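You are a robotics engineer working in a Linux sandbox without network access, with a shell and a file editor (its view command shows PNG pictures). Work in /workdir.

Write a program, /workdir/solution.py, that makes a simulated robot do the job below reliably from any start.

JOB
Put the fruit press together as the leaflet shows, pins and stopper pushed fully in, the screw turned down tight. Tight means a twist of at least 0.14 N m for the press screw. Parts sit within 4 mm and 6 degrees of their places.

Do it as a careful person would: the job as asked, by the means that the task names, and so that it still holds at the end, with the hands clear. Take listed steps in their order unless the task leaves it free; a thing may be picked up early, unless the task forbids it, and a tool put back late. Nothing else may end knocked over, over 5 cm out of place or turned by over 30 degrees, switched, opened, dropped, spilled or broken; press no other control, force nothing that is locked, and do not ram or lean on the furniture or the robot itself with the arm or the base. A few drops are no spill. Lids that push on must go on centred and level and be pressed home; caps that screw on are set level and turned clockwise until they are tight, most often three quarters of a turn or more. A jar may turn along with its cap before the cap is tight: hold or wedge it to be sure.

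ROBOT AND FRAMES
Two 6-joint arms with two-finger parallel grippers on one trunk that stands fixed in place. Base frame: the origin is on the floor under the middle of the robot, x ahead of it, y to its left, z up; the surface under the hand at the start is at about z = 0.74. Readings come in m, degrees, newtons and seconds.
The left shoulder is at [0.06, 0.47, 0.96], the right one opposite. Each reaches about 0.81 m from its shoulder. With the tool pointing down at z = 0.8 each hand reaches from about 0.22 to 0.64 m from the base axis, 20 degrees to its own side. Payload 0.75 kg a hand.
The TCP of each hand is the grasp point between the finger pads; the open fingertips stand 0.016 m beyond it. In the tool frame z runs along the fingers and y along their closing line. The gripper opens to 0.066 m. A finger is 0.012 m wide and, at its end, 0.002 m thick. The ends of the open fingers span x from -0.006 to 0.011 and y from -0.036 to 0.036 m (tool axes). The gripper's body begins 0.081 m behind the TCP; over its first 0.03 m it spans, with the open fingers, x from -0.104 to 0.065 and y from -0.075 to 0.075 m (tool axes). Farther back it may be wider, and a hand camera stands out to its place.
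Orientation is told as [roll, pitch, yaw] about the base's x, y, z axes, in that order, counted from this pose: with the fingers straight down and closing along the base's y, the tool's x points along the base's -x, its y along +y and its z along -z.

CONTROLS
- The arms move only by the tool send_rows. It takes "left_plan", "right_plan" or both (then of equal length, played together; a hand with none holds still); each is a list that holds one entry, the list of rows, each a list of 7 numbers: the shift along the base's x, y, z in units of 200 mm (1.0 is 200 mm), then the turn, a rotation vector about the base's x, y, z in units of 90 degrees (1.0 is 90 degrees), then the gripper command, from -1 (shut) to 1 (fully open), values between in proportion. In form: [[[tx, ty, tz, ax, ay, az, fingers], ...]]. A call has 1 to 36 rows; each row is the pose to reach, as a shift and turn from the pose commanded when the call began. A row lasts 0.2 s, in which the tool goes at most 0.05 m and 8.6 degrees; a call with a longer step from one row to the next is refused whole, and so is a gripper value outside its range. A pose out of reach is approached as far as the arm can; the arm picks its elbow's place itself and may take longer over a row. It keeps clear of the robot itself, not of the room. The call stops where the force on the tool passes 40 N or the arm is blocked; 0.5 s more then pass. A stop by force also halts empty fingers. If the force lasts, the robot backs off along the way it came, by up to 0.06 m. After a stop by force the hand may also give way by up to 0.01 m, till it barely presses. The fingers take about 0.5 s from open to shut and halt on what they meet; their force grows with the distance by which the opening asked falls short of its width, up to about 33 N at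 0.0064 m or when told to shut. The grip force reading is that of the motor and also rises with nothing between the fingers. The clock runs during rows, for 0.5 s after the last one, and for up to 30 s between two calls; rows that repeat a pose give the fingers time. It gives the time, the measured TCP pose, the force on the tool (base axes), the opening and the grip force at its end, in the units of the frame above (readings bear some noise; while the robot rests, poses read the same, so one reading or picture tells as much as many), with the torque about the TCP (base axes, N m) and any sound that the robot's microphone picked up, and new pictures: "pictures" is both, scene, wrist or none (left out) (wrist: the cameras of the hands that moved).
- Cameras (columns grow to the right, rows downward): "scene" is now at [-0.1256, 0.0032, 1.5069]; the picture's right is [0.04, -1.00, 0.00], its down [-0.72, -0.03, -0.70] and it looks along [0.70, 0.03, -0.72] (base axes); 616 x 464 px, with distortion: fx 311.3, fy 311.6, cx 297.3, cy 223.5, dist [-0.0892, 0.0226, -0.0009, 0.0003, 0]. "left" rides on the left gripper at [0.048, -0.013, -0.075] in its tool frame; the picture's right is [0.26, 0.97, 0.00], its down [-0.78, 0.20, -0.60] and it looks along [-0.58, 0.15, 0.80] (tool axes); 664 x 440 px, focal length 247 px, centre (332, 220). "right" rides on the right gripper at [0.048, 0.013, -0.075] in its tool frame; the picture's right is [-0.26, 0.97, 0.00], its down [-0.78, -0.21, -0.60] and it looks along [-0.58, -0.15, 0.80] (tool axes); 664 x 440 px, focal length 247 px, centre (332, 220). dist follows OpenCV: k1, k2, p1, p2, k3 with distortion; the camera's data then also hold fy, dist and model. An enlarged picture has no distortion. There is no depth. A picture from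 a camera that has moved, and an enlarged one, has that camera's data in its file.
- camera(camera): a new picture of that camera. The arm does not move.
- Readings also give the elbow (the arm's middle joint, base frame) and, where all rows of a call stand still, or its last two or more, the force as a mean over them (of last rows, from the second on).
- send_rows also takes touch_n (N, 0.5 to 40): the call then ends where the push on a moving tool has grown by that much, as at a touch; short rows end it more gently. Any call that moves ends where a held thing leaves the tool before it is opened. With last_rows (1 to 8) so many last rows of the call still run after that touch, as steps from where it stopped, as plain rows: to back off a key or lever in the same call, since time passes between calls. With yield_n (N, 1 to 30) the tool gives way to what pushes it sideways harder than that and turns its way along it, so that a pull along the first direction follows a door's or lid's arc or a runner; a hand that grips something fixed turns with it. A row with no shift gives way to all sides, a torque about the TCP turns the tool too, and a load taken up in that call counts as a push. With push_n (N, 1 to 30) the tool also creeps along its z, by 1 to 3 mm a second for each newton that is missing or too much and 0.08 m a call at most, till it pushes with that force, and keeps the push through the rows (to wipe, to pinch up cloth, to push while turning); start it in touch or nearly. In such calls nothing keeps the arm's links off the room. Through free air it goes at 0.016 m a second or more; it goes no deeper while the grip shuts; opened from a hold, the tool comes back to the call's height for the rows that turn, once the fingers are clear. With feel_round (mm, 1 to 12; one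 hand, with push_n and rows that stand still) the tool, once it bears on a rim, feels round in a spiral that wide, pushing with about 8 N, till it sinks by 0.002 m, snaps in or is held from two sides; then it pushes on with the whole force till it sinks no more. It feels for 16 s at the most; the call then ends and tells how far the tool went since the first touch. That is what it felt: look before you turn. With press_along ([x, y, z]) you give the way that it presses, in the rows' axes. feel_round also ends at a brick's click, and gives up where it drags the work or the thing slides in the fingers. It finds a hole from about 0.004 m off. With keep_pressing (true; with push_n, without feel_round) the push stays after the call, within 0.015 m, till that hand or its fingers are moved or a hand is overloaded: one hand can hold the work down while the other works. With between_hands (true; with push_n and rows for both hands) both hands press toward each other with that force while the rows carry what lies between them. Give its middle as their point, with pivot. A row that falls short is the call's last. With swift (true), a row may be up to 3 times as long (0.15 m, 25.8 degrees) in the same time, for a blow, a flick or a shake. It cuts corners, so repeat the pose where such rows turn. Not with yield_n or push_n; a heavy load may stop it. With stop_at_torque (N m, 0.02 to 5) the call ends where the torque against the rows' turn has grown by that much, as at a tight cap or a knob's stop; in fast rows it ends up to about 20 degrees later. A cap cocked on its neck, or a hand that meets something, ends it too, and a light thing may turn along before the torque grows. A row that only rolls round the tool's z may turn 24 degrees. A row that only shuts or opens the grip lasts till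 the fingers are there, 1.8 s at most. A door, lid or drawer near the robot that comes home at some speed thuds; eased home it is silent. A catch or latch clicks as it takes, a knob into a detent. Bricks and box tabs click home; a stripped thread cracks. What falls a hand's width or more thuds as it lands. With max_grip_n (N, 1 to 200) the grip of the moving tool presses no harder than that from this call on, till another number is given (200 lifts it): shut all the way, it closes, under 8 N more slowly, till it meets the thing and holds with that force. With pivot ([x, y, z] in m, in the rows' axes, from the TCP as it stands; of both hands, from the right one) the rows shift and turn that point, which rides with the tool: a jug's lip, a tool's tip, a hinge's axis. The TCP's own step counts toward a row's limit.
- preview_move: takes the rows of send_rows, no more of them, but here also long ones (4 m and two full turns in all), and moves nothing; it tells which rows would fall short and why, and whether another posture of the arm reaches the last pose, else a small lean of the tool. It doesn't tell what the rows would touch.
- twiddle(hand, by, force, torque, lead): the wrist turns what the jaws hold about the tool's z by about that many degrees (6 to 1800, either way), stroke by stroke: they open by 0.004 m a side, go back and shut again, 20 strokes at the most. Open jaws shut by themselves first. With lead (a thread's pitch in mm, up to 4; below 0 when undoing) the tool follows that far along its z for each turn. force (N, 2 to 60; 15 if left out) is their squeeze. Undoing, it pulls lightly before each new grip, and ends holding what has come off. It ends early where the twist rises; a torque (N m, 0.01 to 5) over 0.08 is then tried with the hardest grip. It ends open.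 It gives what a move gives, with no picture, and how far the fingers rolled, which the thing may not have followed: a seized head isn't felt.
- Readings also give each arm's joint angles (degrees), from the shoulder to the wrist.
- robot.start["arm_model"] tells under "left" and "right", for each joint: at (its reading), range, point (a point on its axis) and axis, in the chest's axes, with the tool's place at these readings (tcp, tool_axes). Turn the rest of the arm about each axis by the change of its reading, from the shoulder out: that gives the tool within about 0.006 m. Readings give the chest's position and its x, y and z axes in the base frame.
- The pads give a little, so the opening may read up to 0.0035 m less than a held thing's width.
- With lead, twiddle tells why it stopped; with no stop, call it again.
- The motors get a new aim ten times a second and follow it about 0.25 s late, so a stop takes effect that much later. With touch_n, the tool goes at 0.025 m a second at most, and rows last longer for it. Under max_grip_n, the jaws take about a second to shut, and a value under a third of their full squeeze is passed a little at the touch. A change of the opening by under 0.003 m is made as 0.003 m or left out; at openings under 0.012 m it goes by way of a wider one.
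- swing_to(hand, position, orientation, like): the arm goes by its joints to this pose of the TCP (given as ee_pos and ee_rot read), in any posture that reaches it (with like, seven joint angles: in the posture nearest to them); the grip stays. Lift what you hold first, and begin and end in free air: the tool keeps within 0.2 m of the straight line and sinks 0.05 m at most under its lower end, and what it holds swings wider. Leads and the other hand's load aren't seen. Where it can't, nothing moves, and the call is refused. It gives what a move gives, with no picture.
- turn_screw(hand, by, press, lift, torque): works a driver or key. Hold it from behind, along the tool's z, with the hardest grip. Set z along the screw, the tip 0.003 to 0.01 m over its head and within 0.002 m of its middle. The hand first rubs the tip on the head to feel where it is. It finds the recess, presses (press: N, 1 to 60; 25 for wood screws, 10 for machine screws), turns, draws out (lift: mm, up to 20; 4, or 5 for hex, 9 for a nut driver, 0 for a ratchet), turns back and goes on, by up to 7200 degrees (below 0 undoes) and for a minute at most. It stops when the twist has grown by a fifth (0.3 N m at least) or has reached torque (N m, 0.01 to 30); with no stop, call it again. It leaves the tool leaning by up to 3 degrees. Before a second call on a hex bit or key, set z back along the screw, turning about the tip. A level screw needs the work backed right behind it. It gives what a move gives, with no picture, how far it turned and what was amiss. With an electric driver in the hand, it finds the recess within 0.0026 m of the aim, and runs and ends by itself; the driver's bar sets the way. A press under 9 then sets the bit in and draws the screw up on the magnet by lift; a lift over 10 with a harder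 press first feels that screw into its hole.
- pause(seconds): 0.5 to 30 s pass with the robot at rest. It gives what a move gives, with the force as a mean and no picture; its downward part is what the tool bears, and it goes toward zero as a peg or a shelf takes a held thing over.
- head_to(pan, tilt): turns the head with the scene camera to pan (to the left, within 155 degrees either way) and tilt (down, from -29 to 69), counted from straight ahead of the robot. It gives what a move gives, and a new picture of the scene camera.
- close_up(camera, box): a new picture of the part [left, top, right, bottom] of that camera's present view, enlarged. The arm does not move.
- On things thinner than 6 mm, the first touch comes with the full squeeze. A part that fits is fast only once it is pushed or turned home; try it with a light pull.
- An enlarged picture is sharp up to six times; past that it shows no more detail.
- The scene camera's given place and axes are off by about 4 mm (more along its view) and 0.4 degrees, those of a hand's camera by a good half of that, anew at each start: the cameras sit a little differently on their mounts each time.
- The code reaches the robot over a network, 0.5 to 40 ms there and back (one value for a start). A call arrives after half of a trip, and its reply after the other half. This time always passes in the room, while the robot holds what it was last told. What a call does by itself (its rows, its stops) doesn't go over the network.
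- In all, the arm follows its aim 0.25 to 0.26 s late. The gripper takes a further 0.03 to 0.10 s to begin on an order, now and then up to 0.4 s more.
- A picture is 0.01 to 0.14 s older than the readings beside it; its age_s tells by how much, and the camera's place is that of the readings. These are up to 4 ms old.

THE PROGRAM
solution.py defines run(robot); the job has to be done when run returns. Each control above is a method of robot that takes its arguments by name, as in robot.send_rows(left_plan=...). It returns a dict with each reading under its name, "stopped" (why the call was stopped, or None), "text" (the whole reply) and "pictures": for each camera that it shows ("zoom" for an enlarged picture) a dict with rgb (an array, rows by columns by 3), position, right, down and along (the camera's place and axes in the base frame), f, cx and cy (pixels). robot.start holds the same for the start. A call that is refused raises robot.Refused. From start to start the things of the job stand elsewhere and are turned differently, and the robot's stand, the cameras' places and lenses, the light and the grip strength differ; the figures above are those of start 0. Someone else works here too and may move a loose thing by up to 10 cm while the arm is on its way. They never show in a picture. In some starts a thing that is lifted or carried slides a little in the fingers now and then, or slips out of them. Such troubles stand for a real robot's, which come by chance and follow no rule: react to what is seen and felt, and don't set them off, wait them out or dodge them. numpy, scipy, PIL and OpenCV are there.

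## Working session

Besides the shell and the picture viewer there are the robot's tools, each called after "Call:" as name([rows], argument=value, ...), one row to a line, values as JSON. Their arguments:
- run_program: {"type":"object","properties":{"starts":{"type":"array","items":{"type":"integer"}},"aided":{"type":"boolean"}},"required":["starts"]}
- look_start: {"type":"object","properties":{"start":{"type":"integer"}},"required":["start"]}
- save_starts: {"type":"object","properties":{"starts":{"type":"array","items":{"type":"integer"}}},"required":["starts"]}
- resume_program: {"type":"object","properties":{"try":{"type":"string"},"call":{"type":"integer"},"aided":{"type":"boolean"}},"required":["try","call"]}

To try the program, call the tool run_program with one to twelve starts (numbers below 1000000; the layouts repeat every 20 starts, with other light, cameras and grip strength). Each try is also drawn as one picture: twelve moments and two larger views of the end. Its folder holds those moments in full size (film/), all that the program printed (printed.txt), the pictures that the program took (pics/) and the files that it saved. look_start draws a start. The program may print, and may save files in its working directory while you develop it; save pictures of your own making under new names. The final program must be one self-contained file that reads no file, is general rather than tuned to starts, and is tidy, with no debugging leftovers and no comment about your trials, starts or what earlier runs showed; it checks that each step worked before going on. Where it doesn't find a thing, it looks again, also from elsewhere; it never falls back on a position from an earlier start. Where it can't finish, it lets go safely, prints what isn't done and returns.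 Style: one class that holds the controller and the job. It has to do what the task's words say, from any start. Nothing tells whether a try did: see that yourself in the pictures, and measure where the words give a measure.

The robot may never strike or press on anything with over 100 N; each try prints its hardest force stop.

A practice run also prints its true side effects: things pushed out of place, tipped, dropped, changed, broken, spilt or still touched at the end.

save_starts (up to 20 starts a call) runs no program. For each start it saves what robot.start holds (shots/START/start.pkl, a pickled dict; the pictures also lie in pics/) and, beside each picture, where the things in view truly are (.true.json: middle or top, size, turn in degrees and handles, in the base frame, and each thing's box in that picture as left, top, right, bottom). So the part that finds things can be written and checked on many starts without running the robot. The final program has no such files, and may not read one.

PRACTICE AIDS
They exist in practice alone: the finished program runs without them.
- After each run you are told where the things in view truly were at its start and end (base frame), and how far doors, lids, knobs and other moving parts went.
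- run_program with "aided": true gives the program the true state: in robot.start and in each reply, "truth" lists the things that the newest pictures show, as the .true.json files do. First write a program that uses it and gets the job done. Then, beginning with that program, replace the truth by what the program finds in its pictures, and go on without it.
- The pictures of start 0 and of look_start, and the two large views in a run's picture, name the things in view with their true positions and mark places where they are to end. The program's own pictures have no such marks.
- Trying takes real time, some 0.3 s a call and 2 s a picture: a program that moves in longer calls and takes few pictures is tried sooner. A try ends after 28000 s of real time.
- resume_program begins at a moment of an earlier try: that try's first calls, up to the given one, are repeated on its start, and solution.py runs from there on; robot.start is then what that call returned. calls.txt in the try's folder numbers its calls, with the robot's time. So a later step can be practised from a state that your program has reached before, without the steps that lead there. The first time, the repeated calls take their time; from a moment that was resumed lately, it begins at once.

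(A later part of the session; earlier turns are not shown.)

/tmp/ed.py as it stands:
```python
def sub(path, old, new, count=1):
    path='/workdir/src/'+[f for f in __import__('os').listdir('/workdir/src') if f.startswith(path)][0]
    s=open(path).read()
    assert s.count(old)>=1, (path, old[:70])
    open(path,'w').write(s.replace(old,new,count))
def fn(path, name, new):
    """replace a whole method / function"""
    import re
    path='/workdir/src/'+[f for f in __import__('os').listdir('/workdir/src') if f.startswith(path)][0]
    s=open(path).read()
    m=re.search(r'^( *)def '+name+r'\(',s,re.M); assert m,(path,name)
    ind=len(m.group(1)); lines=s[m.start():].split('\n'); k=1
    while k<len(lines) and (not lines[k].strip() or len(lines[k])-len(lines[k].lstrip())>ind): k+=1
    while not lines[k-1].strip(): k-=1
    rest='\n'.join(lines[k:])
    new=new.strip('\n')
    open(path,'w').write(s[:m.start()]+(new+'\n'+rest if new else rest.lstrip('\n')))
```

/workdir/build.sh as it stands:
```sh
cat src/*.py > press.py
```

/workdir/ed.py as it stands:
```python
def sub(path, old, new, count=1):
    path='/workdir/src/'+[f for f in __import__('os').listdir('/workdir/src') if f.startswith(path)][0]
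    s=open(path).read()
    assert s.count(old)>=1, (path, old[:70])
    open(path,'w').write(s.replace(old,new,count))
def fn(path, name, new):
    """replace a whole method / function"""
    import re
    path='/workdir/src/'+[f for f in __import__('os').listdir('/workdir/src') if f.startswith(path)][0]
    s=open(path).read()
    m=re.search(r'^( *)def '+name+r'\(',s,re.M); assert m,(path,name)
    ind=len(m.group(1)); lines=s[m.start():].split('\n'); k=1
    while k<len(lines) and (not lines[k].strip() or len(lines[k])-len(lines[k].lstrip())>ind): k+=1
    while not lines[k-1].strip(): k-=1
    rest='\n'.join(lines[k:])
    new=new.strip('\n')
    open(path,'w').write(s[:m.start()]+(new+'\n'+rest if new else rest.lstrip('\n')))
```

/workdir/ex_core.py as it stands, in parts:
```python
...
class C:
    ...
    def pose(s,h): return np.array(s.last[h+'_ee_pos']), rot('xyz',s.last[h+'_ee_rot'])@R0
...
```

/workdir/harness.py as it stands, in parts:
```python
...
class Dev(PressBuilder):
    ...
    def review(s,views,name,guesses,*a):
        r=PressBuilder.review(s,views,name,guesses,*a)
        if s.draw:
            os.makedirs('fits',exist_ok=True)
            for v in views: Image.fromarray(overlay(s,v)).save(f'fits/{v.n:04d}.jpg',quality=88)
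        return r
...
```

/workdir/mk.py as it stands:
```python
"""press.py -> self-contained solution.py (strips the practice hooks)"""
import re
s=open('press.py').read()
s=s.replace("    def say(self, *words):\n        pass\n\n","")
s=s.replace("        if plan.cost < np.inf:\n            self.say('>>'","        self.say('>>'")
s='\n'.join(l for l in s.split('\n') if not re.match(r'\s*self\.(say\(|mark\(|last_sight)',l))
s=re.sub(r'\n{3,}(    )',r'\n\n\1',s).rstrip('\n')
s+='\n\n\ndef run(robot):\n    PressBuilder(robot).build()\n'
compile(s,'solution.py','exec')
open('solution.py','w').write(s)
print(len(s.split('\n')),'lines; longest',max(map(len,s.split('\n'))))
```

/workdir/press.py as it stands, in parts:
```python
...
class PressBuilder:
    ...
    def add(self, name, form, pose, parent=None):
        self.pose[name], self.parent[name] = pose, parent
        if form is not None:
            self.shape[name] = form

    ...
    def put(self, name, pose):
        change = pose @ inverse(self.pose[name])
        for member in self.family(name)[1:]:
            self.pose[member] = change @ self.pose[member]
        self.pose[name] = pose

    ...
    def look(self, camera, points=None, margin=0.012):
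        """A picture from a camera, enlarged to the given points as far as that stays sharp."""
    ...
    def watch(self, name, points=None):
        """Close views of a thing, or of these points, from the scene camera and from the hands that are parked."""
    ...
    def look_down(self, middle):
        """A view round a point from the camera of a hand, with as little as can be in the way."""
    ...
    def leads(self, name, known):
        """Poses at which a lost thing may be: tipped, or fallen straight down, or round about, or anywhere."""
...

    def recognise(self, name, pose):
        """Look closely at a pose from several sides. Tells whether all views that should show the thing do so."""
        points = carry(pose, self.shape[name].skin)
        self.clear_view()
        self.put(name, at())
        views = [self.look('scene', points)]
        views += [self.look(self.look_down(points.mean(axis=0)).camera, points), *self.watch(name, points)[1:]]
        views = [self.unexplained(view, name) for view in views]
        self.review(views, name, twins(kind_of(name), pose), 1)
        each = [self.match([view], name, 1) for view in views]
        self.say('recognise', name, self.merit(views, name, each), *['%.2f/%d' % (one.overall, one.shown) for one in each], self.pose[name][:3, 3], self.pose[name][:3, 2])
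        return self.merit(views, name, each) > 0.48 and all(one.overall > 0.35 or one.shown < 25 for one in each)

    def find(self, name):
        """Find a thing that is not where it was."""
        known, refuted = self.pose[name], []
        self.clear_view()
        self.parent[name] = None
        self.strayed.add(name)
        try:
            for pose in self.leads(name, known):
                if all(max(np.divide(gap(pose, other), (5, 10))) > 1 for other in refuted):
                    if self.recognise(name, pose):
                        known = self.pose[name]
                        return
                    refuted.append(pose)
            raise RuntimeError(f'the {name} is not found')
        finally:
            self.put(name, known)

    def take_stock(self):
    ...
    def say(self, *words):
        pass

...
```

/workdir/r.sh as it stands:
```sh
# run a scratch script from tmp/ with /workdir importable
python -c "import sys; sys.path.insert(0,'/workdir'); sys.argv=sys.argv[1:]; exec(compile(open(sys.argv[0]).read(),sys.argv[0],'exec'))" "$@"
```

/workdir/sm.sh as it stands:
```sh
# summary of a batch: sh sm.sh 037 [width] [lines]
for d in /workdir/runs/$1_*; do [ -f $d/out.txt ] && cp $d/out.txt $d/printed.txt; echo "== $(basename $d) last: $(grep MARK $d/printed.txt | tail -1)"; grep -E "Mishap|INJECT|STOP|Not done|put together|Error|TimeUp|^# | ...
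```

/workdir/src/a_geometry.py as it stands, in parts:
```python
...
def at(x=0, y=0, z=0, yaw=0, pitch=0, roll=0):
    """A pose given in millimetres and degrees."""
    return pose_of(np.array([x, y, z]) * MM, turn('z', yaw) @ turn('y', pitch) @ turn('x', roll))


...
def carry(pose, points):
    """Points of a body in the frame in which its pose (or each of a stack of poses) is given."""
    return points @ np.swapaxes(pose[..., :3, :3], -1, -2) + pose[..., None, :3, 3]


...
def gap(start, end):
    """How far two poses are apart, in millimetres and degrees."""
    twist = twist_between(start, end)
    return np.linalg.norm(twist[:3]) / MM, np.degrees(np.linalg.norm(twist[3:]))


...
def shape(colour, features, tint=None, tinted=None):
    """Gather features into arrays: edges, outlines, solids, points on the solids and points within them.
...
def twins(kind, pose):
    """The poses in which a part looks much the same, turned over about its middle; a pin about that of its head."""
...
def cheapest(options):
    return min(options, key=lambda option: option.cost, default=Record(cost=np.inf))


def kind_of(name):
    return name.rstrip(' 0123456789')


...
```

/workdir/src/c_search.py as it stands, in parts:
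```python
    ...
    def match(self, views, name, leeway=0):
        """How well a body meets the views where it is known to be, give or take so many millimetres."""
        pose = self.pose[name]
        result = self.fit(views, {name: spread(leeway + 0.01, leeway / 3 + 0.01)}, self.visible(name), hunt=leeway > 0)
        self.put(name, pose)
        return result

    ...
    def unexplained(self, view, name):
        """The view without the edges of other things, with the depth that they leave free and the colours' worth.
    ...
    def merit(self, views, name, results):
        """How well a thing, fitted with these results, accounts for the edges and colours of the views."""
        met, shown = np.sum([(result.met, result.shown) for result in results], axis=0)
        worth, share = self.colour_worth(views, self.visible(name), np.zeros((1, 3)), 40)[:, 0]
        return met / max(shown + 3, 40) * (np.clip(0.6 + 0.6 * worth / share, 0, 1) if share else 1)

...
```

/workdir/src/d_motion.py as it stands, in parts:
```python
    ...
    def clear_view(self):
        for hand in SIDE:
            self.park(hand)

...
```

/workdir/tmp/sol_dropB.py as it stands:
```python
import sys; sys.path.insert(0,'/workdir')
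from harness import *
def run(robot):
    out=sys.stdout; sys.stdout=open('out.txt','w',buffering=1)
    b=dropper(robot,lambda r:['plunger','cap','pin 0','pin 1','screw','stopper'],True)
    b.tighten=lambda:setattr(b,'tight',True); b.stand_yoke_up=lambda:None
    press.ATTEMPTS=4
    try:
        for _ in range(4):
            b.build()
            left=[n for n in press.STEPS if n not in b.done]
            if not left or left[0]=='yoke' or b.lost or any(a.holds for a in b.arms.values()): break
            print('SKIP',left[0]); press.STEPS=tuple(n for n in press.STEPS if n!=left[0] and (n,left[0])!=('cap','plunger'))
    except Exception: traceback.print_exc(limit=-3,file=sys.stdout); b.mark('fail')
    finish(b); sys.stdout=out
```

```bash
cd /workdir && cat > tmp/e1.py <<'EOF'
from ed import *
fn('e','recognise','''    def recognise(self, name, pose):
        """Look closely at a pose from several sides. Returns the thing's merit there, less if one view denies it."""
        points = carry(pose, self.shape[name].skin)
        self.clear_view()
        self.put(name, at())
        views = [self.look('scene', points)]
        views += [self.look(self.look_down(points.mean(axis=0)).camera, points), *self.watch(name, points)[1:]]
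        views = [self.unexplained(view, name) for view in views]
        self.review(views, name, twins(kind_of(name), pose), 1)
        each = [self.match([view], name, 1) for view in views]
        self.say('recognise', name, self.merit(views, name, each), *['%.2f/%d' % (one.overall, one.shown) for one in each], self.pose[name][:3, 3], self.pose[name][:3, 2])
        return self.merit(views, name, each) * min([1] + [0.5 + 1.4 * one.overall for one in each if one.shown > 25])
''')
fn('e','find','''    def find(self, name):
        """Find a thing that is not where it was. The more leads there have been, the likelier is the best of them."""
        known, checked = self.pose[name], []
        self.clear_view()
        self.parent[name] = None
        self.strayed.add(name)
        try:
            for count, lead in enumerate(self.leads(name, known)):
                if all(max(np.divide(gap(lead, other.lead), (5, 10))) > 1 for other in checked):
                    checked.append(Record(cost=-self.recognise(name, lead), lead=lead, pose=self.pose[name]))
                if -cheapest(checked).cost > max(0.54 - 0.03 * count, 0.36):
                    known = cheapest(checked).pose
                    return
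            raise RuntimeError(f'the {name} is not found')
        finally:
            self.put(name, known)
''')
EOF
sh r.sh tmp/e1.py; sh build.sh; grep -h "recognise" runs/050_*/out.txt runs/049_*/out.txt 2>/dev/null | cut -c1-130 | head -50; cat sm.sh
```

```text
77 recognise plunger 0.699 0.699 403.523 0.72/195 0.67/189 0.68/190 [ 0.36 -0.02  0.74] [ 0. -0.  1.]
150 recognise cap 0.456 0.456 67.27 0.25/41 0.43/51 0.60/52 [ 0.48 -0.24  0.74] [0.02 0.02 1.  ]
160 recognise cap 0.503 0.503 75.096 0.49/42 0.53/52 0.44/51 [ 0.48 -0.24  0.74] [0.03 0.02 1.  ]
75 recognise plunger 0.559 0.559 368.987 0.64/194 0.35/230 0.69/232 [ 0.45 -0.14  0.74] [ 0. -0.  1.]
90 recognise plunger 0.703 0.703 464.122 0.72/192 0.72/230 0.67/232 [ 0.45 -0.15  0.74] [0. 0. 1.]
165 recognise cap 0.542 0.542 77.9 0.41/37 0.56/52 0.58/51 [ 0.53 -0.29  0.74] [-0.02  0.02  1.  ]
83 recognise plunger 0.591 0.591 177.445 0.55/171 0.63/125 0.00/0 [ 0.39 -0.02  0.79] [-0.93 -0.19 -0.3 ]
161 recognise cap 0.622 0.622 86.539 0.59/33 0.62/52 0.54/51 [ 0.52 -0.26  0.74] [-0.   -0.04  1.  ]
78 recognise plunger 0.454 0.454 174.22 0.38/176 0.26/67 0.62/137 [ 0.32 -0.07  0.79] [-0.1  -0.95 -0.3 ]
90 recognise plunger 0.255 0.364 177.305 0.31/226 0.41/175 0.42/82 [ 0.32 -0.09  0.79] [0.1  0.94 0.32]
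149 recognise plunger 0.423 0.423 145.773 0.45/174 0.14/34 0.45/134 [ 0.32 -0.07  0.79] [-0.1  -0.95 -0.31]
161 recognise plunger 0.28 0.37 178.757 0.33/226 0.38/175 0.45/79 [ 0.32 -0.09  0.79] [0.1  0.94 0.32]
166 recognise plunger 0.322 0.322 124.438 0.19/177 0.55/73 0.36/132 [ 0.32 -0.07  0.79] [-0.12 -0.96 -0.26]
213 recognise plunger 0.384 0.384 149.122 0.15/177 0.40/74 0.66/133 [ 0.32 -0.07  0.79] [-0.11 -0.95 -0.28]
231 recognise plunger 0.497 0.497 170.0 0.62/173 0.71/35 0.23/130 [ 0.32 -0.07  0.8 ] [-0.1  -0.94 -0.32]
243 recognise plunger 0.252 0.252 93.945 0.21/177 0.15/63 0.38/128 [ 0.32 -0.06  0.79] [-0.15 -0.98 -0.15]
248 recognise plunger 0.259 0.386 186.913 0.31/226 0.46/175 0.41/79 [ 0.32 -0.09  0.79] [0.1  0.94 0.32]
170 recognise stave 2 0.855 225.143 0.83/80 0.88/85 0.79/94 [0.49 0.23 0.75] [ 0.24  0.97 -0.  ]
259 recognise stave 7 0.871 154.826 0.83/97 0.91/67 0.31/10 [0.72 0.13 0.75] [-0.06  1.    0.01]
104 recognise stave 5 0.224 41.0 0.00/43 0.39/69 0.20/66 [0.58 0.35 0.76] [ 0.09 -0.99 -0.1 ]
109 recognise stave 5 0.305 67.99 0.13/61 0.31/77 0.39/81 [0.58 0.36 0.76] [-0.04 -1.    0.02]
114 recognise stave 5 0.336 75.658 0.16/62 0.39/79 0.41/80 [0.58 0.36 0.76] [-0. -1.  0.]
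124 recognise stave 5 0.302 72.049 0.07/88 0.30/49 0.49/98 [0.51 0.29 0.83] [ 0.63  0.17 -0.76]
129 recognise stave 5 0.253 63.069 0.04/87 0.30/77 0.38/97 [0.51 0.34 0.83] [ 0.63  0.07 -0.77]
134 recognise stave 5 0.233 57.204 0.05/89 0.26/56 0.34/97 [0.51 0.36 0.83] [ 0.62  0.19 -0.76]
150 recognise stave 5 0.804 111.904 0.87/83 0.24/17 0.86/34 [0.7  0.34 0.75] [ 0.33 -0.94  0.01]
78 recognise stave 3 0.872 235.223 0.92/73 0.78/94 0.87/99 [0.6  0.25 0.77] [-0.98  0.11 -0.16]
141 recognise stave 3 0.238 74.98 0.01/102 0.36/106 0.34/103 [0.58 0.29 0.76] [-0.63  0.22  0.75]
146 recognise stave 3 0.266 81.242 0.07/102 0.30/100 0.38/99 [0.56 0.33 0.8 ] [ 0.26 -0.91 -0.31]
156 recognise stave 3 0.775 169.147 0.73/65 0.81/93 0.69/56 [0.49 0.27 0.75] [ 0.51 -0.86 -0.  ]
172 recognise stave 2 0.288 76.095 0.12/80 0.38/90 0.33/90 [0.58 0.24 0.76] [ 0.01  1.   -0.01]
177 recognise stave 2 0.28 75.454 0.10/80 0.37/93 0.33/92 [0.58 0.34 0.76] [-0.01 -1.    0.01]
182 recognise stave 2 0.278 74.934 0.11/80 0.35/93 0.32/92 [0.58 0.34 0.76] [-0.01 -1.    0.02]
192 recognise stave 2 0.248 46.0 0.06/59 0.25/60 0.38/63 [0.62 0.26 0.76] [ 0.08  0.99 -0.08]
197 recognise stave 2 0.322 78.811 0.32/65 0.32/91 0.31/84 [0.61 0.35 0.77] [-0.01 -1.    0.04]
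202 recognise stave 2 0.262 70.612 0.27/80 0.16/92 0.33/93 [0.59 0.24 0.76] [ 0.01  1.   -0.08]
212 recognise stave 2 0.202 45.33 0.05/90 0.34/94 0.26/39 [0.61 0.33 0.76] [-0.38 -0.84  0.39]
217 recognise stave 2 0.204 46.998 0.05/92 0.26/93 0.33/42 [0.58 0.24 0.8 ] [ 0.33  0.88 -0.34]
222 recognise stave 2 0.22 51.46 0.07/93 0.35/95 0.22/42 [0.59 0.25 0.79] [ 0.33  0.89 -0.32]
238 recognise stave 2 0.683 118.757 0.64/81 0.81/66 0.37/22 [0.6  0.24 0.77] [ 0.8  -0.59 -0.1 ]
276 recognise stave 2 0.847 213.757 0.91/73 0.83/88 0.74/87 [0.29 0.04 0.75] [ 0.81 -0.59 -0.  ]
429 recognise stave 0 0.426 91.713 0.41/57 0.52/77 0.30/77 [0.59 0.27 0.75] [ 0.  1. -0.]
434 recognise stave 0 0.426 88.685 0.41/55 0.52/75 0.32/75 [0.59 0.28 0.75] [0. 1. 0.]
439 recognise stave 0 0.241 68.748 0.02/100 0.49/105 0.18/77 [0.51 0.32 0.84] [ 0.67 -0.1  -0.73]
449 recognise stave 0 0.212 44.055 0.04/53 0.39/78 0.11/77 [0.59 0.3  0.75] [-0.04  1.    0.04]
454 recognise stave 0 0.724 102.527 0.94/44 0.59/46 0.57/47 [0.6  0.29 0.75] [ 0.    1.   -0.01]
77 recognise stave 2 0.232 63.0 0.02/81 0.23/99 0.37/88 [0.58 0.22 0.76] [-0.36  0.83  0.42]
87 recognise stave 2 0.487 101.766 0.04/64 0.59/69 0.74/69 [0.6  0.28 0.75] [-0.1   0.99  0.11]
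92 recognise stave 2 0.506 56.645 0.00/22 0.57/44 0.53/44 [0.61 0.29 0.74] [-0.17  0.97  0.19]
97 recognise stave 2 0.423 56.413 0.00/30 0.42/49 0.65/49 [0.58 0.41 0.76] [ 0.21 -0.95 -0.24]
# summary of a batch: sh sm.sh 037 [width] [lines]
for d in /workdir/runs/$1_*; do [ -f $d/out.txt ] && cp $d/out.txt $d/printed.txt; echo "== $(basename $d) last: $(grep MARK $d/printed.txt | tail -1)"; grep -E "Mishap|INJECT|STOP|Not done|put together|Error|TimeUp|^# |poke [a-z]|recognise" $d/printed.txt | grep -v "^# [13] " | sed 's/stopped in row//; s/; the commanded pose.*//; s/(the readings are.*//; s/out of reach, approached as far as the arm can//' | cut -c1-${2:-130} | head -${3:-12}; done
```

```bash
cd /workdir && sed -i 's/max(0.54 - 0.03 \* count, 0.36)/max(0.5 - 0.015 * count, 0.36)/' src/e_survey.py && sh build.sh && python mk.py && cp solution.py tmp/sol_final_a.py && python tmp/unused.py; cp tmp/sol_dropB.py solution.py
```

```text
2295 lines; longest 120
never used run
never used __init__
```

Call:
run_program(starts=[94,82,85,88])

```text
start 94: the program ran to its end; ended at 1974 s after 827 calls; force stops 0; side effects: pr screw on the floor; picture: runs/052_start94/film.png
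truly, at the start (base frame, m): basket stave middle [0.6, 0.441, 0.801], turned -90.0 degrees; basket stave middle [0.6, 0.377, 0.801], turned -90.0 degrees; basket stave middle [0.6, 0.313, 0.801], turned -90.0 degrees; basket stave middle [0.6, 0.249, 0.801], turned -90.0 degrees; basket stave middle [0.66, 0.441, 0.801], turned -90.0 degrees; basket stave middle [0.66, 0.377, 0.801], turned -90.0 degrees; basket stave middle [0.66, 0.313, 0.801], turned -90.0 degrees; basket stave middle [0.66, 0.249, 0.801], turned -90.0 degrees; wide black hoop middle [0.383, 0.175, 0.753], turned -108.0 degrees; narrow bright hoop middle [0.407, 0.381, 0.748], turned -100.0 degrees; press plunger middle [0.398, -0.124, 0.807], turned -109.0 degrees; thrust cap middle [0.498, -0.247, 0.75], turned -78.0 degrees; press yoke middle [0.565, -0.385, 0.856], turned 0.0 degrees; yoke pin middle [0.602, -0.196, 0.755], turned -91.0 degrees; yoke pin middle [0.601, -0.255, 0.761], turned -90.0 degrees; spout stopper middle [0.601, -0.297, 0.761], turned -90.0 degrees
truly, at the end (base frame, m): basket stave middle [0.6, 0.441, 0.801], turned -90.0 degrees; basket stave middle [0.6, 0.377, 0.801], turned -90.0 degrees; basket stave middle [0.6, 0.313, 0.801], turned -90.0 degrees; basket stave middle [0.6, 0.249, 0.801], turned -90.0 degrees; basket stave middle [0.66, 0.441, 0.801], turned -90.0 degrees; basket stave middle [0.66, 0.377, 0.801], turned -90.0 degrees; basket stave middle [0.66, 0.313, 0.801], turned -90.0 degrees; basket stave middle [0.66, 0.249, 0.801], turned -90.0 degrees; wide black hoop middle [0.383, 0.175, 0.753], turned -108.0 degrees; narrow bright hoop middle [0.407, 0.381, 0.748], turned -100.0 degrees; press plunger middle [0.586, 0.049, 0.843], turned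 60.0 degrees; thrust cap middle [0.586, 0.05, 0.909], turned 168.0 degrees; press yoke middle [0.585, 0.05, 0.876], turned 90.0 degrees; yoke pin middle [0.572, -0.047, 0.799], turned 72.0 degrees; yoke pin middle [0.572, 0.147, 0.799], turned 89.0 degrees; spout stopper middle [0.601, -0.297, 0.761], turned -90.0 degrees

start 82: the program ran to its end; ended at 931 s after 452 calls; force stops 0; side effects: pr pin on the floor; picture: runs/052_start82/film.png
truly, at the start (base frame, m): basket stave middle [0.6, 0.441, 0.801], turned -90.0 degrees; basket stave middle [0.6, 0.377, 0.801], turned -90.0 degrees; basket stave middle [0.6, 0.313, 0.801], turned -90.0 degrees; basket stave middle [0.6, 0.249, 0.801], turned -90.0 degrees; basket stave middle [0.66, 0.441, 0.801], turned -90.0 degrees; basket stave middle [0.66, 0.377, 0.801], turned -90.0 degrees; basket stave middle [0.66, 0.313, 0.801], turned -90.0 degrees; basket stave middle [0.66, 0.249, 0.801], turned -90.0 degrees; wide black hoop middle [0.388, 0.176, 0.753], turned -123.0 degrees; narrow bright hoop middle [0.369, 0.376, 0.748], turned -92.0 degrees; press plunger middle [0.479, -0.166, 0.807], turned -107.0 degrees; thrust cap middle [0.51, -0.297, 0.75], turned -98.0 degrees; press yoke middle [0.565, -0.385, 0.856], turned 0.0 degrees; yoke pin middle [0.601, -0.213, 0.761], turned -90.0 degrees; yoke pin middle [0.595, -0.256, 0.761], turned -85.0 degrees; spout stopper middle [0.601, -0.297, 0.761], turned -90.0 degrees
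truly, at the end (base frame, m): basket stave middle [0.6, 0.441, 0.801], turned -90.0 degrees; basket stave middle [0.6, 0.377, 0.801], turned -90.0 degrees; basket stave middle [0.6, 0.313, 0.801], turned -90.0 degrees; basket stave middle [0.6, 0.249, 0.801], turned -90.0 degrees; basket stave middle [0.66, 0.441, 0.801], turned -90.0 degrees; basket stave middle [0.66, 0.377, 0.801], turned -90.0 degrees; basket stave middle [0.66, 0.313, 0.801], turned -90.0 degrees; basket stave middle [0.66, 0.249, 0.801], turned -90.0 degrees; wide black hoop middle [0.388, 0.176, 0.753], turned -123.0 degrees; narrow bright hoop middle [0.369, 0.376, 0.748], turned -92.0 degrees; press plunger middle [0.586, 0.05, 0.843], turned -92.0 degrees; thrust cap middle [0.586, 0.05, 0.909], turned -83.0 degrees; press yoke middle [0.585, 0.05, 0.876], turned 90.0 degrees; yoke pin middle [0.595, -0.256, 0.761], turned -85.0 degrees; spout stopper middle [0.601, -0.297, 0.761], turned -90.0 degrees; press screw middle [0.685, -0.165, 0.799], turned -90.0 degrees

start 85: the program ran to its end; ended at 1372 s after 595 calls; force stops 0; side effects: none; picture: runs/052_start85/film.png
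truly, at the start (base frame, m): basket stave middle [0.6, 0.441, 0.801], turned -90.0 degrees; basket stave middle [0.6, 0.377, 0.801], turned -90.0 degrees; basket stave middle [0.6, 0.313, 0.801], turned -90.0 degrees; basket stave middle [0.6, 0.249, 0.801], turned -90.0 degrees; basket stave middle [0.66, 0.441, 0.801], turned -90.0 degrees; basket stave middle [0.66, 0.377, 0.801], turned -90.0 degrees; basket stave middle [0.66, 0.313, 0.801], turned -90.0 degrees; basket stave middle [0.66, 0.249, 0.801], turned -90.0 degrees; wide black hoop middle [0.391, 0.148, 0.753], turned -109.0 degrees; narrow bright hoop middle [0.414, 0.398, 0.748], turned -128.0 degrees; press plunger middle [0.44, -0.134, 0.807], turned -71.0 degrees; thrust cap middle [0.475, -0.252, 0.75], turned -108.0 degrees; press yoke middle [0.565, -0.385, 0.856], turned 0.0 degrees; yoke pin middle [0.601, -0.213, 0.761], turned -90.0 degrees; yoke pin middle [0.601, -0.255, 0.761], turned -90.0 degrees; spout stopper middle [0.601, -0.297, 0.761], turned -90.0 degrees
truly, at the end (base frame, m): basket stave middle [0.6, 0.441, 0.801], turned -90.0 degrees; basket stave middle [0.6, 0.377, 0.801], turned -90.0 degrees; basket stave middle [0.6, 0.313, 0.801], turned -90.0 degrees; basket stave middle [0.6, 0.249, 0.801], turned -90.0 degrees; basket stave middle [0.66, 0.441, 0.801], turned -90.0 degrees; basket stave middle [0.66, 0.377, 0.801], turned -90.0 degrees; basket stave middle [0.66, 0.313, 0.801], turned -90.0 degrees; basket stave middle [0.66, 0.249, 0.801], turned -90.0 degrees; wide black hoop middle [0.391, 0.148, 0.753], turned -109.0 degrees; narrow bright hoop middle [0.414, 0.398, 0.748], turned -128.0 degrees; press plunger middle [0.587, 0.053, 0.843], turned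 89.0 degrees; thrust cap middle [0.586, 0.052, 0.909], turned -113.0 degrees; press yoke middle [0.585, 0.05, 0.876], turned 90.0 degrees; yoke pin middle [0.535, -0.048, 0.773], turned 60.0 degrees; yoke pin middle [0.601, -0.255, 0.761], turned -90.0 degrees; spout stopper middle [0.601, -0.297, 0.761], turned -90.0 degrees

start 88: the program ran to its end; ended at 2291 s after 972 calls; force stops 0; side effects: none; picture: runs/052_start88/film.png
truly, at the start (base frame, m): basket stave middle [0.6, 0.441, 0.801], turned -90.0 degrees; basket stave middle [0.6, 0.377, 0.801], turned -90.0 degrees; basket stave middle [0.6, 0.313, 0.801], turned -90.0 degrees; basket stave middle [0.6, 0.249, 0.801], turned -90.0 degrees; basket stave middle [0.66, 0.441, 0.801], turned -90.0 degrees; basket stave middle [0.66, 0.377, 0.801], turned -90.0 degrees; basket stave middle [0.66, 0.313, 0.801], turned -90.0 degrees; basket stave middle [0.66, 0.249, 0.801], turned -90.0 degrees; wide black hoop middle [0.442, 0.295, 0.753], turned -88.0 degrees; narrow bright hoop middle [0.459, 0.478, 0.748], turned -92.0 degrees; press plunger middle [0.426, -0.099, 0.807], turned -71.0 degrees; thrust cap middle [0.401, -0.294, 0.75], turned -120.0 degrees; press yoke middle [0.565, -0.385, 0.856], turned 0.0 degrees; yoke pin middle [0.601, -0.213, 0.761], turned -90.0 degrees; yoke pin middle [0.601, -0.255, 0.761], turned -90.0 degrees; spout stopper middle [0.601, -0.297, 0.761], turned -90.0 degrees
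truly, at the end (base frame, m): basket stave middle [0.6, 0.441, 0.801], turned -90.0 degrees; basket stave middle [0.6, 0.377, 0.801], turned -90.0 degrees; basket stave middle [0.6, 0.313, 0.801], turned -90.0 degrees; basket stave middle [0.6, 0.249, 0.801], turned -90.0 degrees; basket stave middle [0.66, 0.441, 0.801], turned -90.0 degrees; basket stave middle [0.66, 0.377, 0.801], turned -90.0 degrees; basket stave middle [0.66, 0.313, 0.801], turned -90.0 degrees; basket stave middle [0.66, 0.249, 0.801], turned -90.0 degrees; wide black hoop middle [0.442, 0.295, 0.753], turned -88.0 degrees; narrow bright hoop middle [0.459, 0.478, 0.748], turned -92.0 degrees; press plunger middle [0.585, 0.051, 0.843], turned -42.0 degrees; thrust cap middle [0.585, 0.051, 0.909], turned 112.0 degrees; press yoke middle [0.585, 0.05, 0.876], turned 90.0 degrees; yoke pin middle [0.572, -0.047, 0.799], turned 107.0 degrees; yoke pin middle [0.572, 0.148, 0.799], turned -90.0 degrees; spout stopper middle [0.601, -0.297, 0.761], turned -90.0 degrees
```

```bash
cd /workdir; sh sm.sh 052 150 45
```

```text
== 052_start82 last: == MARK mishap 451 t 922.0 cpu 427
64 INJECT plunger row 6 [ 0.47 -0.14  0.83]
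Mishap: the plunger has slipped out of the fingers.
81 recognise plunger 0.816 0.83/231 0.87/195 0.73/220 [ 0.47 -0.12  0.74] [0. 0. 1.]
146 INJECT cap row 6 [ 0.53 -0.2   0.78]
Mishap: the cap has slipped out of the fingers.
164 recognise cap 0.599 0.65/52 0.44/38 0.60/52 [ 0.52 -0.19  0.74] [0.01 0.01 1.  ]
262 INJECT pin 0 row 7 [ 0.55 -0.07  0.84]
Mishap: the pin 0 has slipped out of the fingers.
# 264 heard: thud, thud
328 recognise pin 0 0.0 0.21/21 0.04/52 0.28/28 [0.47 0.19 0.75] [ 0.69 -0.72 -0.05]
335 recognise pin 0 0.0 0.18/35 0.05/56 0.31/36 [0.44 0.19 0.75] [-0.86 -0.51  0.01]
Mishap: the pin 0 is not found.
Mishap: the pin 0 is not found.
Mishap: the pin 0 is not found.
Not done: stave 0, stave 1, stave 2, stave 3, stave 4, stave 5, stave 6, stave 7, wide hoop, narrow hoop, pin 0, pin 1, screw, stopper, tightening the
== 052_start85 last: == MARK mishap 592 t 1360.3 cpu 428
58 INJECT plunger row 8 [ 0.52 -0.07  0.85]
Mishap: the plunger has slipped out of the fingers.
79 recognise plunger 0.627 0.58/174 0.61/167 0.69/112 [ 0.53 -0.11  0.79] [-0.29 -0.91 -0.29]
147 INJECT cap row 15 [0.57 0.02 0.98]
# 148 heard: thud
Mishap: the cap has slipped out of the fingers.
182 recognise cap 0.608 0.69/52 0.33/36 0.65/52 [ 0.42 -0.24  0.74] [0.02 0.01 1.  ]
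Mishap: the cap does not go in.
359 recognise cap 0.598 0.72/51 0.41/36 0.53/37 [ 0.34 -0.    0.74] [-0.04 -0.01  1.  ]
458 INJECT pin 0 row 8 [ 0.54 -0.06  0.84]
Mishap: the pin 0 has slipped out of the fingers.
474 recognise pin 0 0.05 0.17/3 0.21/1 0.00/0 [ 0.5  -0.04  0.75] [-0.9   0.44 -0.02]
485 recognise pin 0 0.799 0.77/45 0.68/58 0.85/59 [ 0.54 -0.05  0.77] [ 0.84 -0.54  0.  ]
Mishap: the fingers have missed the pin 0.
518 recognise pin 0 0.763 0.71/61 0.69/57 0.82/59 [ 0.54 -0.05  0.77] [ 0.85 -0.52 -0.  ]
522 poke pin 0 3.543 left [ 0.51 -0.26 -0.82] 17.0
550 recognise pin 0 0.747 0.80/37 0.62/54 0.76/58 [ 0.54 -0.05  0.77] [ 0.93 -0.37 -0.01]
Mishap: the fingers have missed the pin 0.
578 recognise pin 0 0.709 0.75/36 0.53/47 0.76/59 [ 0.54 -0.06  0.77] [ 0.86 -0.5  -0.01]
Mishap: the fingers have missed the pin 0.
Not done: stave 0, stave 1, stave 2, stave 3, stave 4, stave 5, stave 6, stave 7, wide hoop, narrow hoop, pin 0, pin 1, screw, stopper, tightening the
== 052_start88 last: == MARK mishap 971 t 2283.1 cpu 1127
58 INJECT plunger row 3 [ 0.43 -0.1   0.81]
Mishap: the plunger has slipped out of the fingers.
76 recognise plunger 0.785 0.86/232 0.77/194 0.71/231 [ 0.43 -0.12  0.74] [0. 0. 1.]
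141 INJECT cap row 13 [ 0.52 -0.06  0.87]
Mishap: the cap has slipped out of the fingers.
161 recognise cap 0.492 0.43/4 0.38/62 0.56/65 [ 0.45 -0.06  0.76] [ 0.05 -0.06 -1.  ]
168 recognise cap 0.51 0.33/3 0.51/37 0.47/44 [ 0.45 -0.06  0.74] [-0.07  0.05  1.  ]
Mishap: the cap does not go in.
283 recognise cap 0.518 0.67/66 0.31/55 0.49/74 [ 0.34 -0.    0.76] [ 0.04  0.01 -1.  ]
296 recognise cap 0.56 0.65/74 0.39/58 0.56/74 [ 0.34 -0.    0.76] [ 0.03  0.01 -1.  ]
416 INJECT pin 0 row 7 [ 0.55 -0.06  0.84]
Mishap: the pin 0 has slipped out of the fingers.
435 recognise pin 0 0.594 0.30/7 0.60/57 0.85/43 [ 0.53 -0.01  0.77] [-0.54  0.84  0.01]
439 poke pin 0 7.371 right [ 0.39  0.16 -0.91] 42.0
467 recognise pin 0 0.329 0.43/5 0.78/54 0.40/43 [0.5  0.01 0.77] [-0.7   0.71  0.  ]
479 recognise pin 0 0.695 0.14/4 0.74/57 0.63/42 [0.5  0.01 0.77] [-0.7   0.71  0.01]
479 poke pin 0 3.0 right [ 0.41  0.4  -0.82] 42.0
507 recognise pin 0 0.787 0.79/39 0.72/60 0.77/40 [0.48 0.04 0.77] [-0.7   0.72  0.01]
594 INJECT pin 1 row 9 [ 0.47 -0.07  0.78]
Mishap: the pin 1 has slipped out of the fingers.
611 recognise pin 1 0.705 0.00/0 0.62/61 0.76/56 [ 0.47 -0.07  0.75] [1.   0.   0.01]
681 INJECT screw row 14 [ 0.65 -0.05  1.01]
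Mishap: the screw has slipped out of the fingers.
# 683 heard: thud
712 recognise screw 0.0 0.50/19 0.12/104 0.45/15 [0.71 0.18 0.77] [ 0.06  1.   -0.03]
720 recognise screw 0.0 0.33/15 0.09/113 0.40/18 [0.71 0.17 0.77] [ 0.07  1.   -0.03]
728 recognise screw 0.0 0.25/31 0.07/110 0.00/0 [0.67 0.59 0.76] [ 0.19 -0.98 -0.05]
745 recognise screw 0.0 0.62/30 0.21/94 0.42/2 [0.73 0.28 0.81] [-0.22  0.97 -0.08]
754 recognise screw 0.0 0.27/41 0.06/100 0.18/36 [ 0.7  -0.51  0.76] [-0.03  0.99 -0.11]
763 recognise screw 0.0 0.32/37 0.21/77 0.19/28 [0.63 0.35 0.85] [ 0.85 -0.12 -0.52]
798 recognise screw 0.0 0.26/32 0.08/84 0.13/8 [0.67 0.28 0.83] [-0.01  1.   -0.07]
Mishap: the screw is not found.
836 recognise screw 0.0 0.19/18 0.12/81 0.33/21 [0.75 0.27 0.88] [-0.74  0.44 -0.51]
871 recognise screw 0.0 0.73/18 0.24/105 0.46/8 [0.62 0.26 0.77] [ 1.    0.01 -0.1 ]
878 recognise screw 0.0 0.49/10 0.17/108 0.31/6 [0.63 0.28 0.76] [ 0.99  0.04 -0.1 ]
887 recognise screw 0.0 0.14/103 0.00/109 0.36/29 [ 0.63 -0.56  0.76] [ 0.18  0.98 -0.1 ]
Mishap: the screw is not found.
917 recognise screw 0.0 0.30/20 0.13/105 0.42/16 [0.71 0.18 0.77] [ 0.05  1.   -0.04]
926 recognise screw 0.0 0.13/41 0.02/93 0.28/18 [ 0.6  -0.41  0.76] [ 1.    0.02 -0.07]
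971 recognise screw 0.0 0.81/16 0.17/107 0.13/4 [0.62 0.27 0.77] [ 0.99 -0.03 -0.11]
Mishap: the screw is not found.
Not done: stave 0, stave 1, stave 2, stave 3, stave 4, stave 5, stave 6, stave 7, wide hoop, narrow hoop, screw, stopper, tightening the screw
== 052_start94 last: == MARK mishap 826 t 1965.5 cpu 1069
62 recognise pin 0 0.745 0.84/46 0.65/56 0.68/54 [ 0.62 -0.18  0.75] [ 1.  0. -0.]
77 INJECT plunger row 4 [ 0.49 -0.05  0.83]
Mishap: the plunger has slipped out of the fingers.
97 recognise plunger 0.672 0.67/199 0.58/172 0.75/164 [ 0.45 -0.09  0.79] [-0.65 -0.7  -0.3 ]
159 INJECT cap row 16 [0.57 0.04 1.02]
# 160 heard: thud, thud
Mishap: the cap has slipped out of the fingers.
179 recognise cap 0.585 0.57/74 0.47/60 0.66/64 [ 0.53 -0.11  0.76] [ 0.04  0.02 -1.  ]
# 225 STOP  5 (left hand): the held thing left the tool
Mishap: the cap has slipped out of the fingers.
244 recognise cap 0.538 0.72/44 0.27/61 0.61/74 [ 0.42 -0.01  0.76] [ 0.03  0.04 -1.  ]
251 recognise cap 0.541 0.68/44 0.37/62 0.56/74 [ 0.42 -0.01  0.76] [ 0.01  0.04 -1.  ]
# 272 left hand : row 1 (row 1: the arm would meet the robot's body; short by 0.004 m and 0.0 degrees)
375 INJECT pin 0 row 6 [ 0.55 -0.05  0.83]
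Mishap: the pin 0 has slipped out of the fingers.
395 recognise pin 0 0.767 0.81/53 0.61/57 0.81/46 [ 0.58 -0.17  0.75] [ 0.99  0.11 -0.01]
453 INJECT pin 1 row 3 [ 0.59 -0.19  0.79]
Mishap: the pin 1 has slipped out of the fingers.
473 recognise pin 1 0.764 0.85/50 0.57/61 0.82/49 [ 0.51 -0.2   0.75] [-1.   -0.01  0.01]
# 509 left hand : row 4 (row 4: the arm would meet the robot's body; short by 0.007 m and 0.0 degrees)
# 511 left hand : row 1 (row 1: the arm would meet the robot's body; short by 0.014 m and 1.0 degrees)
Mishap: the fingers have missed the pin 1.
530 recognise pin 1 0.771 0.71/61 0.77/61 0.76/49 [ 0.35 -0.    0.75] [ 1.    0.   -0.02]
587 INJECT screw row 5 [ 0.71 -0.16  0.9 ]
Mishap: the screw has slipped out of the fingers.
# 590 heard: thud, thud
618 recognise screw 0.0 0.25/35 0.11/81 0.52/13 [0.69 0.34 0.83] [-0.85  0.52 -0.09]
635 recognise screw 0.0 0.39/33 0.10/90 0.35/11 [0.78 0.38 0.78] [-0.91 -0.24  0.33]
668 recognise screw 0.0 0.30/25 0.19/106 0.34/4 [0.62 0.31 0.77] [ 0.97 -0.24 -0.06]
675 recognise screw 0.0 0.40/22 0.22/106 0.44/5 [0.62 0.31 0.77] [ 0.97 -0.22 -0.05]
Mishap: the screw is not found.
704 recognise screw 0.0 0.32/72 0.19/90 0.31/29 [0.76 0.38 0.84] [-0.96  0.27 -0.04]
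Mishap: the screw is not found.
778 recognise screw 0.0 0.38/36 0.11/79 0.46/30 [0.64 0.4  0.85] [ 0.73 -0.45 -0.51]
785 recognise screw 0.0 0.29/28 0.25/56 0.26/21 [0.74 0.38 0.87] [-0.77 -0.42 -0.48]
819 recognise screw 0.0 0.30/42 0.14/86 0.45/15 [0.68 0.42 0.83] [ 0.02 -0.99 -0.11]
826 recognise screw 0.0 0.22/24 0.16/106 0.00/2 [0.63 0.32 0.77] [ 0.95 -0.29 -0.1 ]
Mishap: the screw is not found.
Not done: stave 0, stave 1, stave 2, stave 3, stave 4, stave 5, stave 6, stave 7, wide hoop, narrow hoop, screw, stopper, tightening the screw
```

View /workdir/runs/052_start88/film.png

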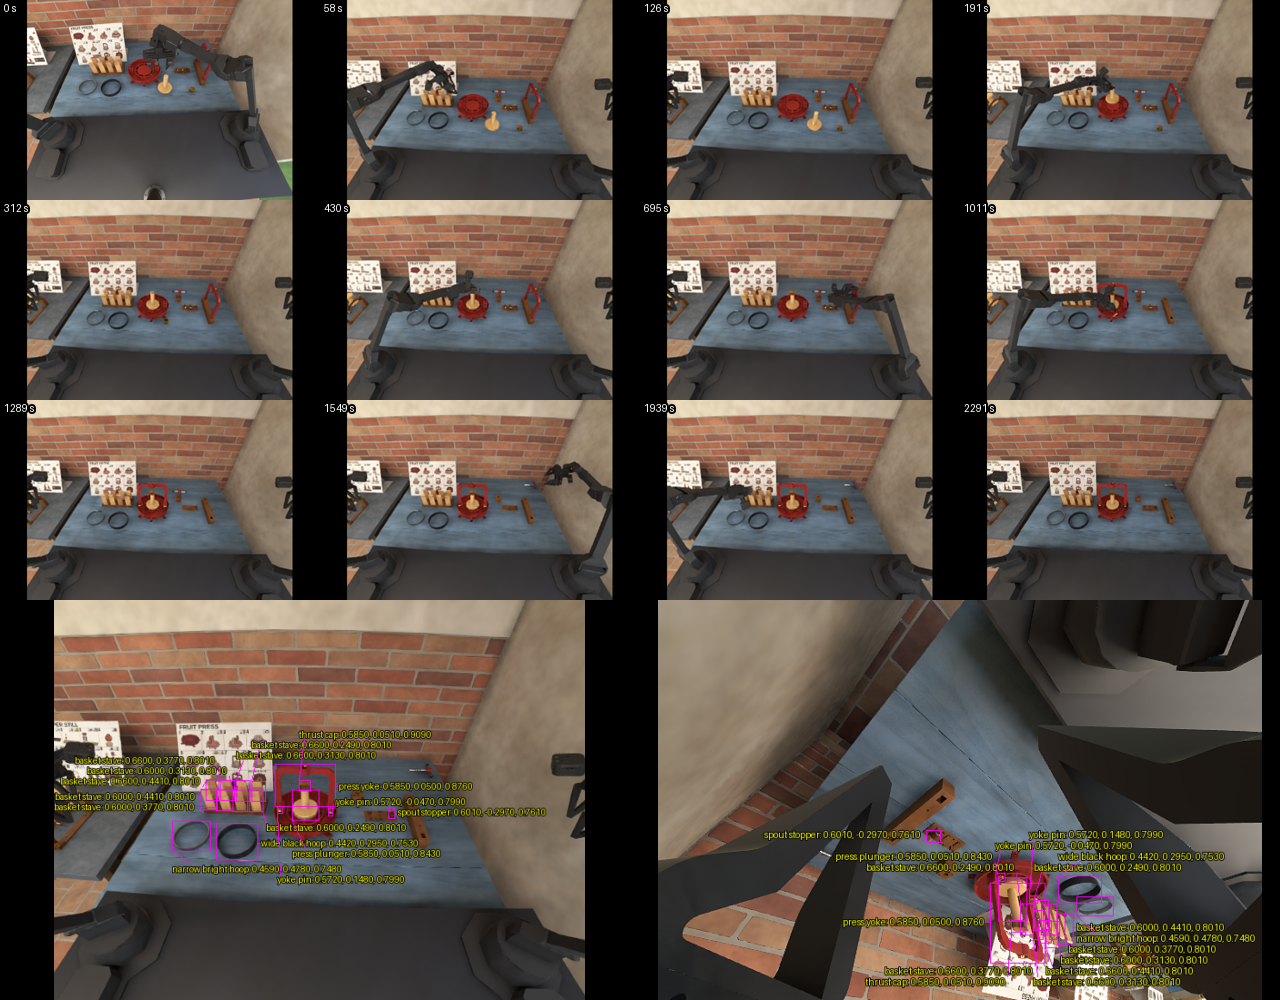

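```bash
cd /workdir && sed -n '/^161 recog/,/^416 INJECT/p' runs/052_start88/out.txt | cut -c1-170 | grep -v "slid 0" | head -90
```

```text
161 recognise cap 0.492 0.43/4 0.38/62 0.56/65 [ 0.45 -0.06  0.76] [ 0.05 -0.06 -1.  ]
161 match cap 0.713 [ 0.45 -0.06  0.74] [0. 0. 1.]
168 recognise cap 0.51 0.33/3 0.51/37 0.47/44 [ 0.45 -0.06  0.74] [-0.07  0.05  1.  ]
== MARK ready 168 t 302.9 cpu 101
172 glance trunk 0.00/0 leaflet 0.00/0
172 >> cap left 0.405 [-3.86  0.   19.29] [ 0.77  0.   -0.64] 0.0
177   sight cap all 0.76 part 0.61/99 hand [-0.2  0.3  0.3  0.1 -0.1 -0. ] part [-0.3  1.4 -1.1  1.8  7.  -0.3] w 60.0
183   sight cap all 0.79 part 0.64/37 hand [-0.1 -0.7  0.1  0.1  0.   0.2] part [-1.   0.2  1.4  3.   1.3  0.5] w 39.2
183 leave 0.0
187   sight cap all 0.82 part 0.62/63 hand [ 2.2 -1.6  0.   0.2  0.6 -0.1] part [ 2.3 -1.4 -0.9 -0.6 -3.9  0.2] w 39.2
191   sight cap all 0.88 part 0.62/63 hand [-0.8 -0.3 -1.2 -0.  -0.2  0.1] part [-0.1 -0.5 -1.4 -0.1 -0.   0.1] w 39.2
193 settled [ 0.4 -0.5  2.4 -0.2 -0.4  0.1]
194 pressed [ 0.9  0.2  0.1 -0.2 -0.4 -0.2]
195 pressed [ 1.2  0.7  0.2 -0.3 -0.2 -0. ]
196 rubbed [ 2.4 -0.4  0.4 -0.2 -0.3  0. ]
197 rubbed [ 1.4 -0.   0.5 -0.1 -0.2  0.2]
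202   sight cap all 0.88 part 0.64/62 hand [ 0.2 -0.1 -0.5 -0.  -0.3 -0.1] part [ 0.5 -0.3 -0.5  0.1  0.2 -0.1] w 39.2
204 settled [-0.5  0.   3.2  0.1  0.7  0.1]
205 pressed [-0.1 -1.5 -0.1 -0.2 -0.5  0.1]
206 pressed [-0.  -1.4 -0.2 -0.1 -0.4 -0.3]
207 rubbed [ 1.6 -0.5  0.  -0.1 -0.2 -0. ]
208 rubbed [ 1.2  1.3  0.3 -0.3 -0.2  0.3]
209 rubbed [ 0.8  1.  -0.   0.1 -0.2 -0.1]
214   sight cap all 0.85 part 0.51/63 hand [-0.4 -0.1 -0.9  0.2  0.3 -0. ] part [-0.1 -0.2 -0.8  0.2  0.4 -0. ] w 39.2
215 settled [0.3 0.1 1.9 0.2 0.2 0. ]
216 pressed [ 2.1 -1.2 -0.4 -0.1 -0.7 -0.4]
217 pressed [ 2.  -1.1 -0.4 -0.3 -0.8 -0.1]
218 rubbed [ 2.6 -0.6 -0.  -0.1 -0.4 -0.1]
219 rubbed [ 1.1 -0.5  0.1 -0.4 -0.3  0.2]
220 rubbed [ 1.7 -0.2 -0.1 -0.1 -0.3  0.1]
225   sight cap all 0.83 part 0.64/62 hand [ 0.4 -0.3  0.1 -0.2 -0.4  0.1] part [ 0.2 -0.3 -0.  -0.1  0.2  0. ] w 39.2
226 settled [ 0.   0.   3.1  0.1  0.2 -0.3]
227 pressed [ 1.4  0.3 -0.1 -0.1 -0.5 -0.1]
228 pressed [ 1.2  0.5 -0.1 -0.1 -0.5 -0.1]
229 rubbed [ 0.2  0.5  0.   0.  -0.2  0.1]
230 rubbed [ 0.5  0.2  0.2 -0.1 -0.2  0.1]
231 rubbed [ 1.3  0.5  0.2 -0.2 -0.2  0.1]
236   sight cap all 0.81 part 0.63/63 hand [-0.1 -0.1 -0.3  0.  -0.1 -0. ] part [-0.2 -0.1 -0.3 -0.   0.1 -0.1] w 39.2
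237 settled [-1.   0.1  2.2 -0.1  0.2 -0.2]
238 pressed [-0.5  1.1 -0.2 -0.2 -0.3 -0.3]
239 pressed [ 0.4  0.9  0.1 -0.3 -0.3  0.2]
240 rubbed [ 0.7 -0.9  0.1 -0.4 -0.3  0.3]
241 rubbed [ 0.9  0.3  0.2  0.  -0.2  0.1]
242 rubbed [ 1.5 -0.3 -0.1  0.  -0.4 -0. ]
247   sight cap all 0.80 part 0.69/63 hand [ 0.2 -0.  -0.3 -0.1  0.  -0.1] part [ 0.2 -0.1 -0.3 -0.1  0.1 -0.1] w 39.2
249 settled [ 0.6  0.4  2.5 -0.2 -0.2  0. ]
250 pressed [ 1.2  0.2 -0.1 -0.4 -0.4  0. ]
251 pressed [ 1.9 -0.2 -0.2 -0.1 -0.2  0.1]
252 rubbed [ 1.1 -1.1  0.4 -0.4 -0.4  0. ]
253 rubbed [ 0.3  0.6  0.  -0.1  0.   0.1]
254 rubbed [ 2.   0.2 -0.1 -0.1 -0.5  0.2]
Mishap: the cap does not go in.
== MARK mishap 254 t 476.4 cpu 120
258   sight cap all 0.75 part 0.75/32 hand [ 1.3 -0.2  0.2  0.1  0.4 -0.1] part [ 2.  -0.3  0.2 -0.1  0.6 -0.1] w 39.2
258 leave 1.67
261   sight cap all 0.80 part 0.65/59 hand [-0.6  0.5  1.4 -0.1 -0.1  0. ] part [-0.4  1.6  2.4  2.5  0.  -0. ] w 39.2
272 glance trunk 0.00/0 leaflet 0.00/0
283 recognise cap 0.518 0.67/66 0.31/55 0.49/74 [ 0.34 -0.    0.76] [ 0.04  0.01 -1.  ]
289 match cap 0.714 [0.34 0.   0.74] [0. 0. 1.]
296 recognise cap 0.56 0.65/74 0.39/58 0.56/74 [ 0.34 -0.    0.76] [ 0.03  0.01 -1.  ]
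== MARK ready 296 t 542.8 cpu 136
301 glance trunk 0.00/0 leaflet 0.00/0
301 spot [ 0.33 -0.    0.76] [1. 0. 0.] 2.406 3.445
307   sight cap all 0.74 part 0.74/99 hand [ 0.7  2.7 -1.5  0.1 -0.1 -0.1] part [ 0.2  0.9  0.4 -1.3  1.3 -0.1] w 60.0
313   sight cap all 0.70 part 0.66/61 hand [ 0.5  0.1  0.3 -0.   0.  -0. ] part [-0.5 -0.8 -0.2  0.5 -0.1 -0. ] w 39.2
313 leave 0.0
317   sight cap all 0.65 part 0.49/44 hand [ 0.8  1.   1.5 -0.   0.2 -0. ] part [ 1.   1.   1.5 -0.1  0.9 -0.2] w 39.2
325   sight cap all 0.71 part 0.69/120 hand [ 0.5  2.   0.9  0.2  0.2 -0.2] part [ 1.3  8.9  1.7 -0.1  1.5  0.5] w 66.0
325 >> cap left 0.685 [-5.78  0.   17.59] [ 0.94  0.   -0.34] 0.0
332   sight cap all 0.74 part 0.59/182 hand [ 0.1  0.3  0.3 -0.   0.1  0. ] part [ 0.2 -0.5 -0.7 -0.  -0.3 -1.1] w 60.0
340   sight cap all 0.74 part 0.67/119 hand [-0.1  0.   0.3 -0.   0.1  0. ] part [ 0.8 -0.6 -1.1 -0.1 -0.4  0.5] w 39.2
340 leave 0.0
344   sight cap all 0.76 part 0.67/128 hand [-0.6  0.3 -0.2 -0.2 -0.1  0.2] part [ 0.2 -1.3 -0.8 -2.6 -0.9  0.4] w 39.2
348   sight cap all 0.78 part 0.65/127 hand [-0.1 -0.3 -1.4 -0.  -0.3 -0.1] part [-0.  -0.2 -1.3 -0.2 -0.3 -0.1] w 39.2
351 settled [ 0.5  0.   2.9 -0.3 -0.9  0.7]
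352 pressed [-0.6  0.2 -8.3  0.2  0.1 -0.1]
356   sight cap all 0.76 part 0.54/109 hand [ 0.7 -0.5  0.3  0.  -0.1 -0. ] part [ 0.   0.7  0.9  1.2  0.6 -0.3] w 39.2
356 in 12.0 [  0.2   0.8 -11.8   1.2   1.    0.1]
361 << seat cap left share 0.65 short -2.1 aside 0.2 lean 0.8
== MARK cap 361 t 670.6 cpu 178
366 glance trunk 0.00/0 leaflet 0.00/0
366 >> yoke right 0.0 [  0.    0.  211.6] [-0.42  0.91 -0.  ] 0.0
370   sight yoke all 0.77 part 0.93/218 hand [-2.8 -1.1  0.4 -0.   0.3  0. ] part [ 0.1 -0.2 -0.2  0.   0.   0.1] w 52.0
378   sight yoke all 0.84 part 0.86/144 hand [ 1.1 -0.6 -0.5  0.2 -0.1  0. ] part [ 1.  -0.9 -0.5 -0.2 -0.1  0.1] w 26.0
378 leave 0.0
383   sight yoke all 0.79 part 0.71/406 hand [ 1.5 -0.5 -0.6 -0.2  0.1 -0.1] part [ 0.2  0.  -0.5 -0.1  0.3 -0.2] w 26.0
387   sight yoke all 0.80 part 0.78/404 hand [ 0.5 -0.9 -0.7 -0.1  0.1 -0. ] part [ 0.5 -1.1 -0.7 -0.1 -0.  -0.1] w 26.0
388 settled [-0.4  0.1  2.9  0.3  0.4  0.3]
389 pressed [-0.1 -1.4 -6.9 -0.3  0.1 -0.1]
395   sight yoke all 0.82 part 0.82/352 hand [ 0.3  0.2 -0.4  0.  -0.   0.1] part [ 0.3  0.  -0.5  0.1 -0.   0.2] w 26.0
```

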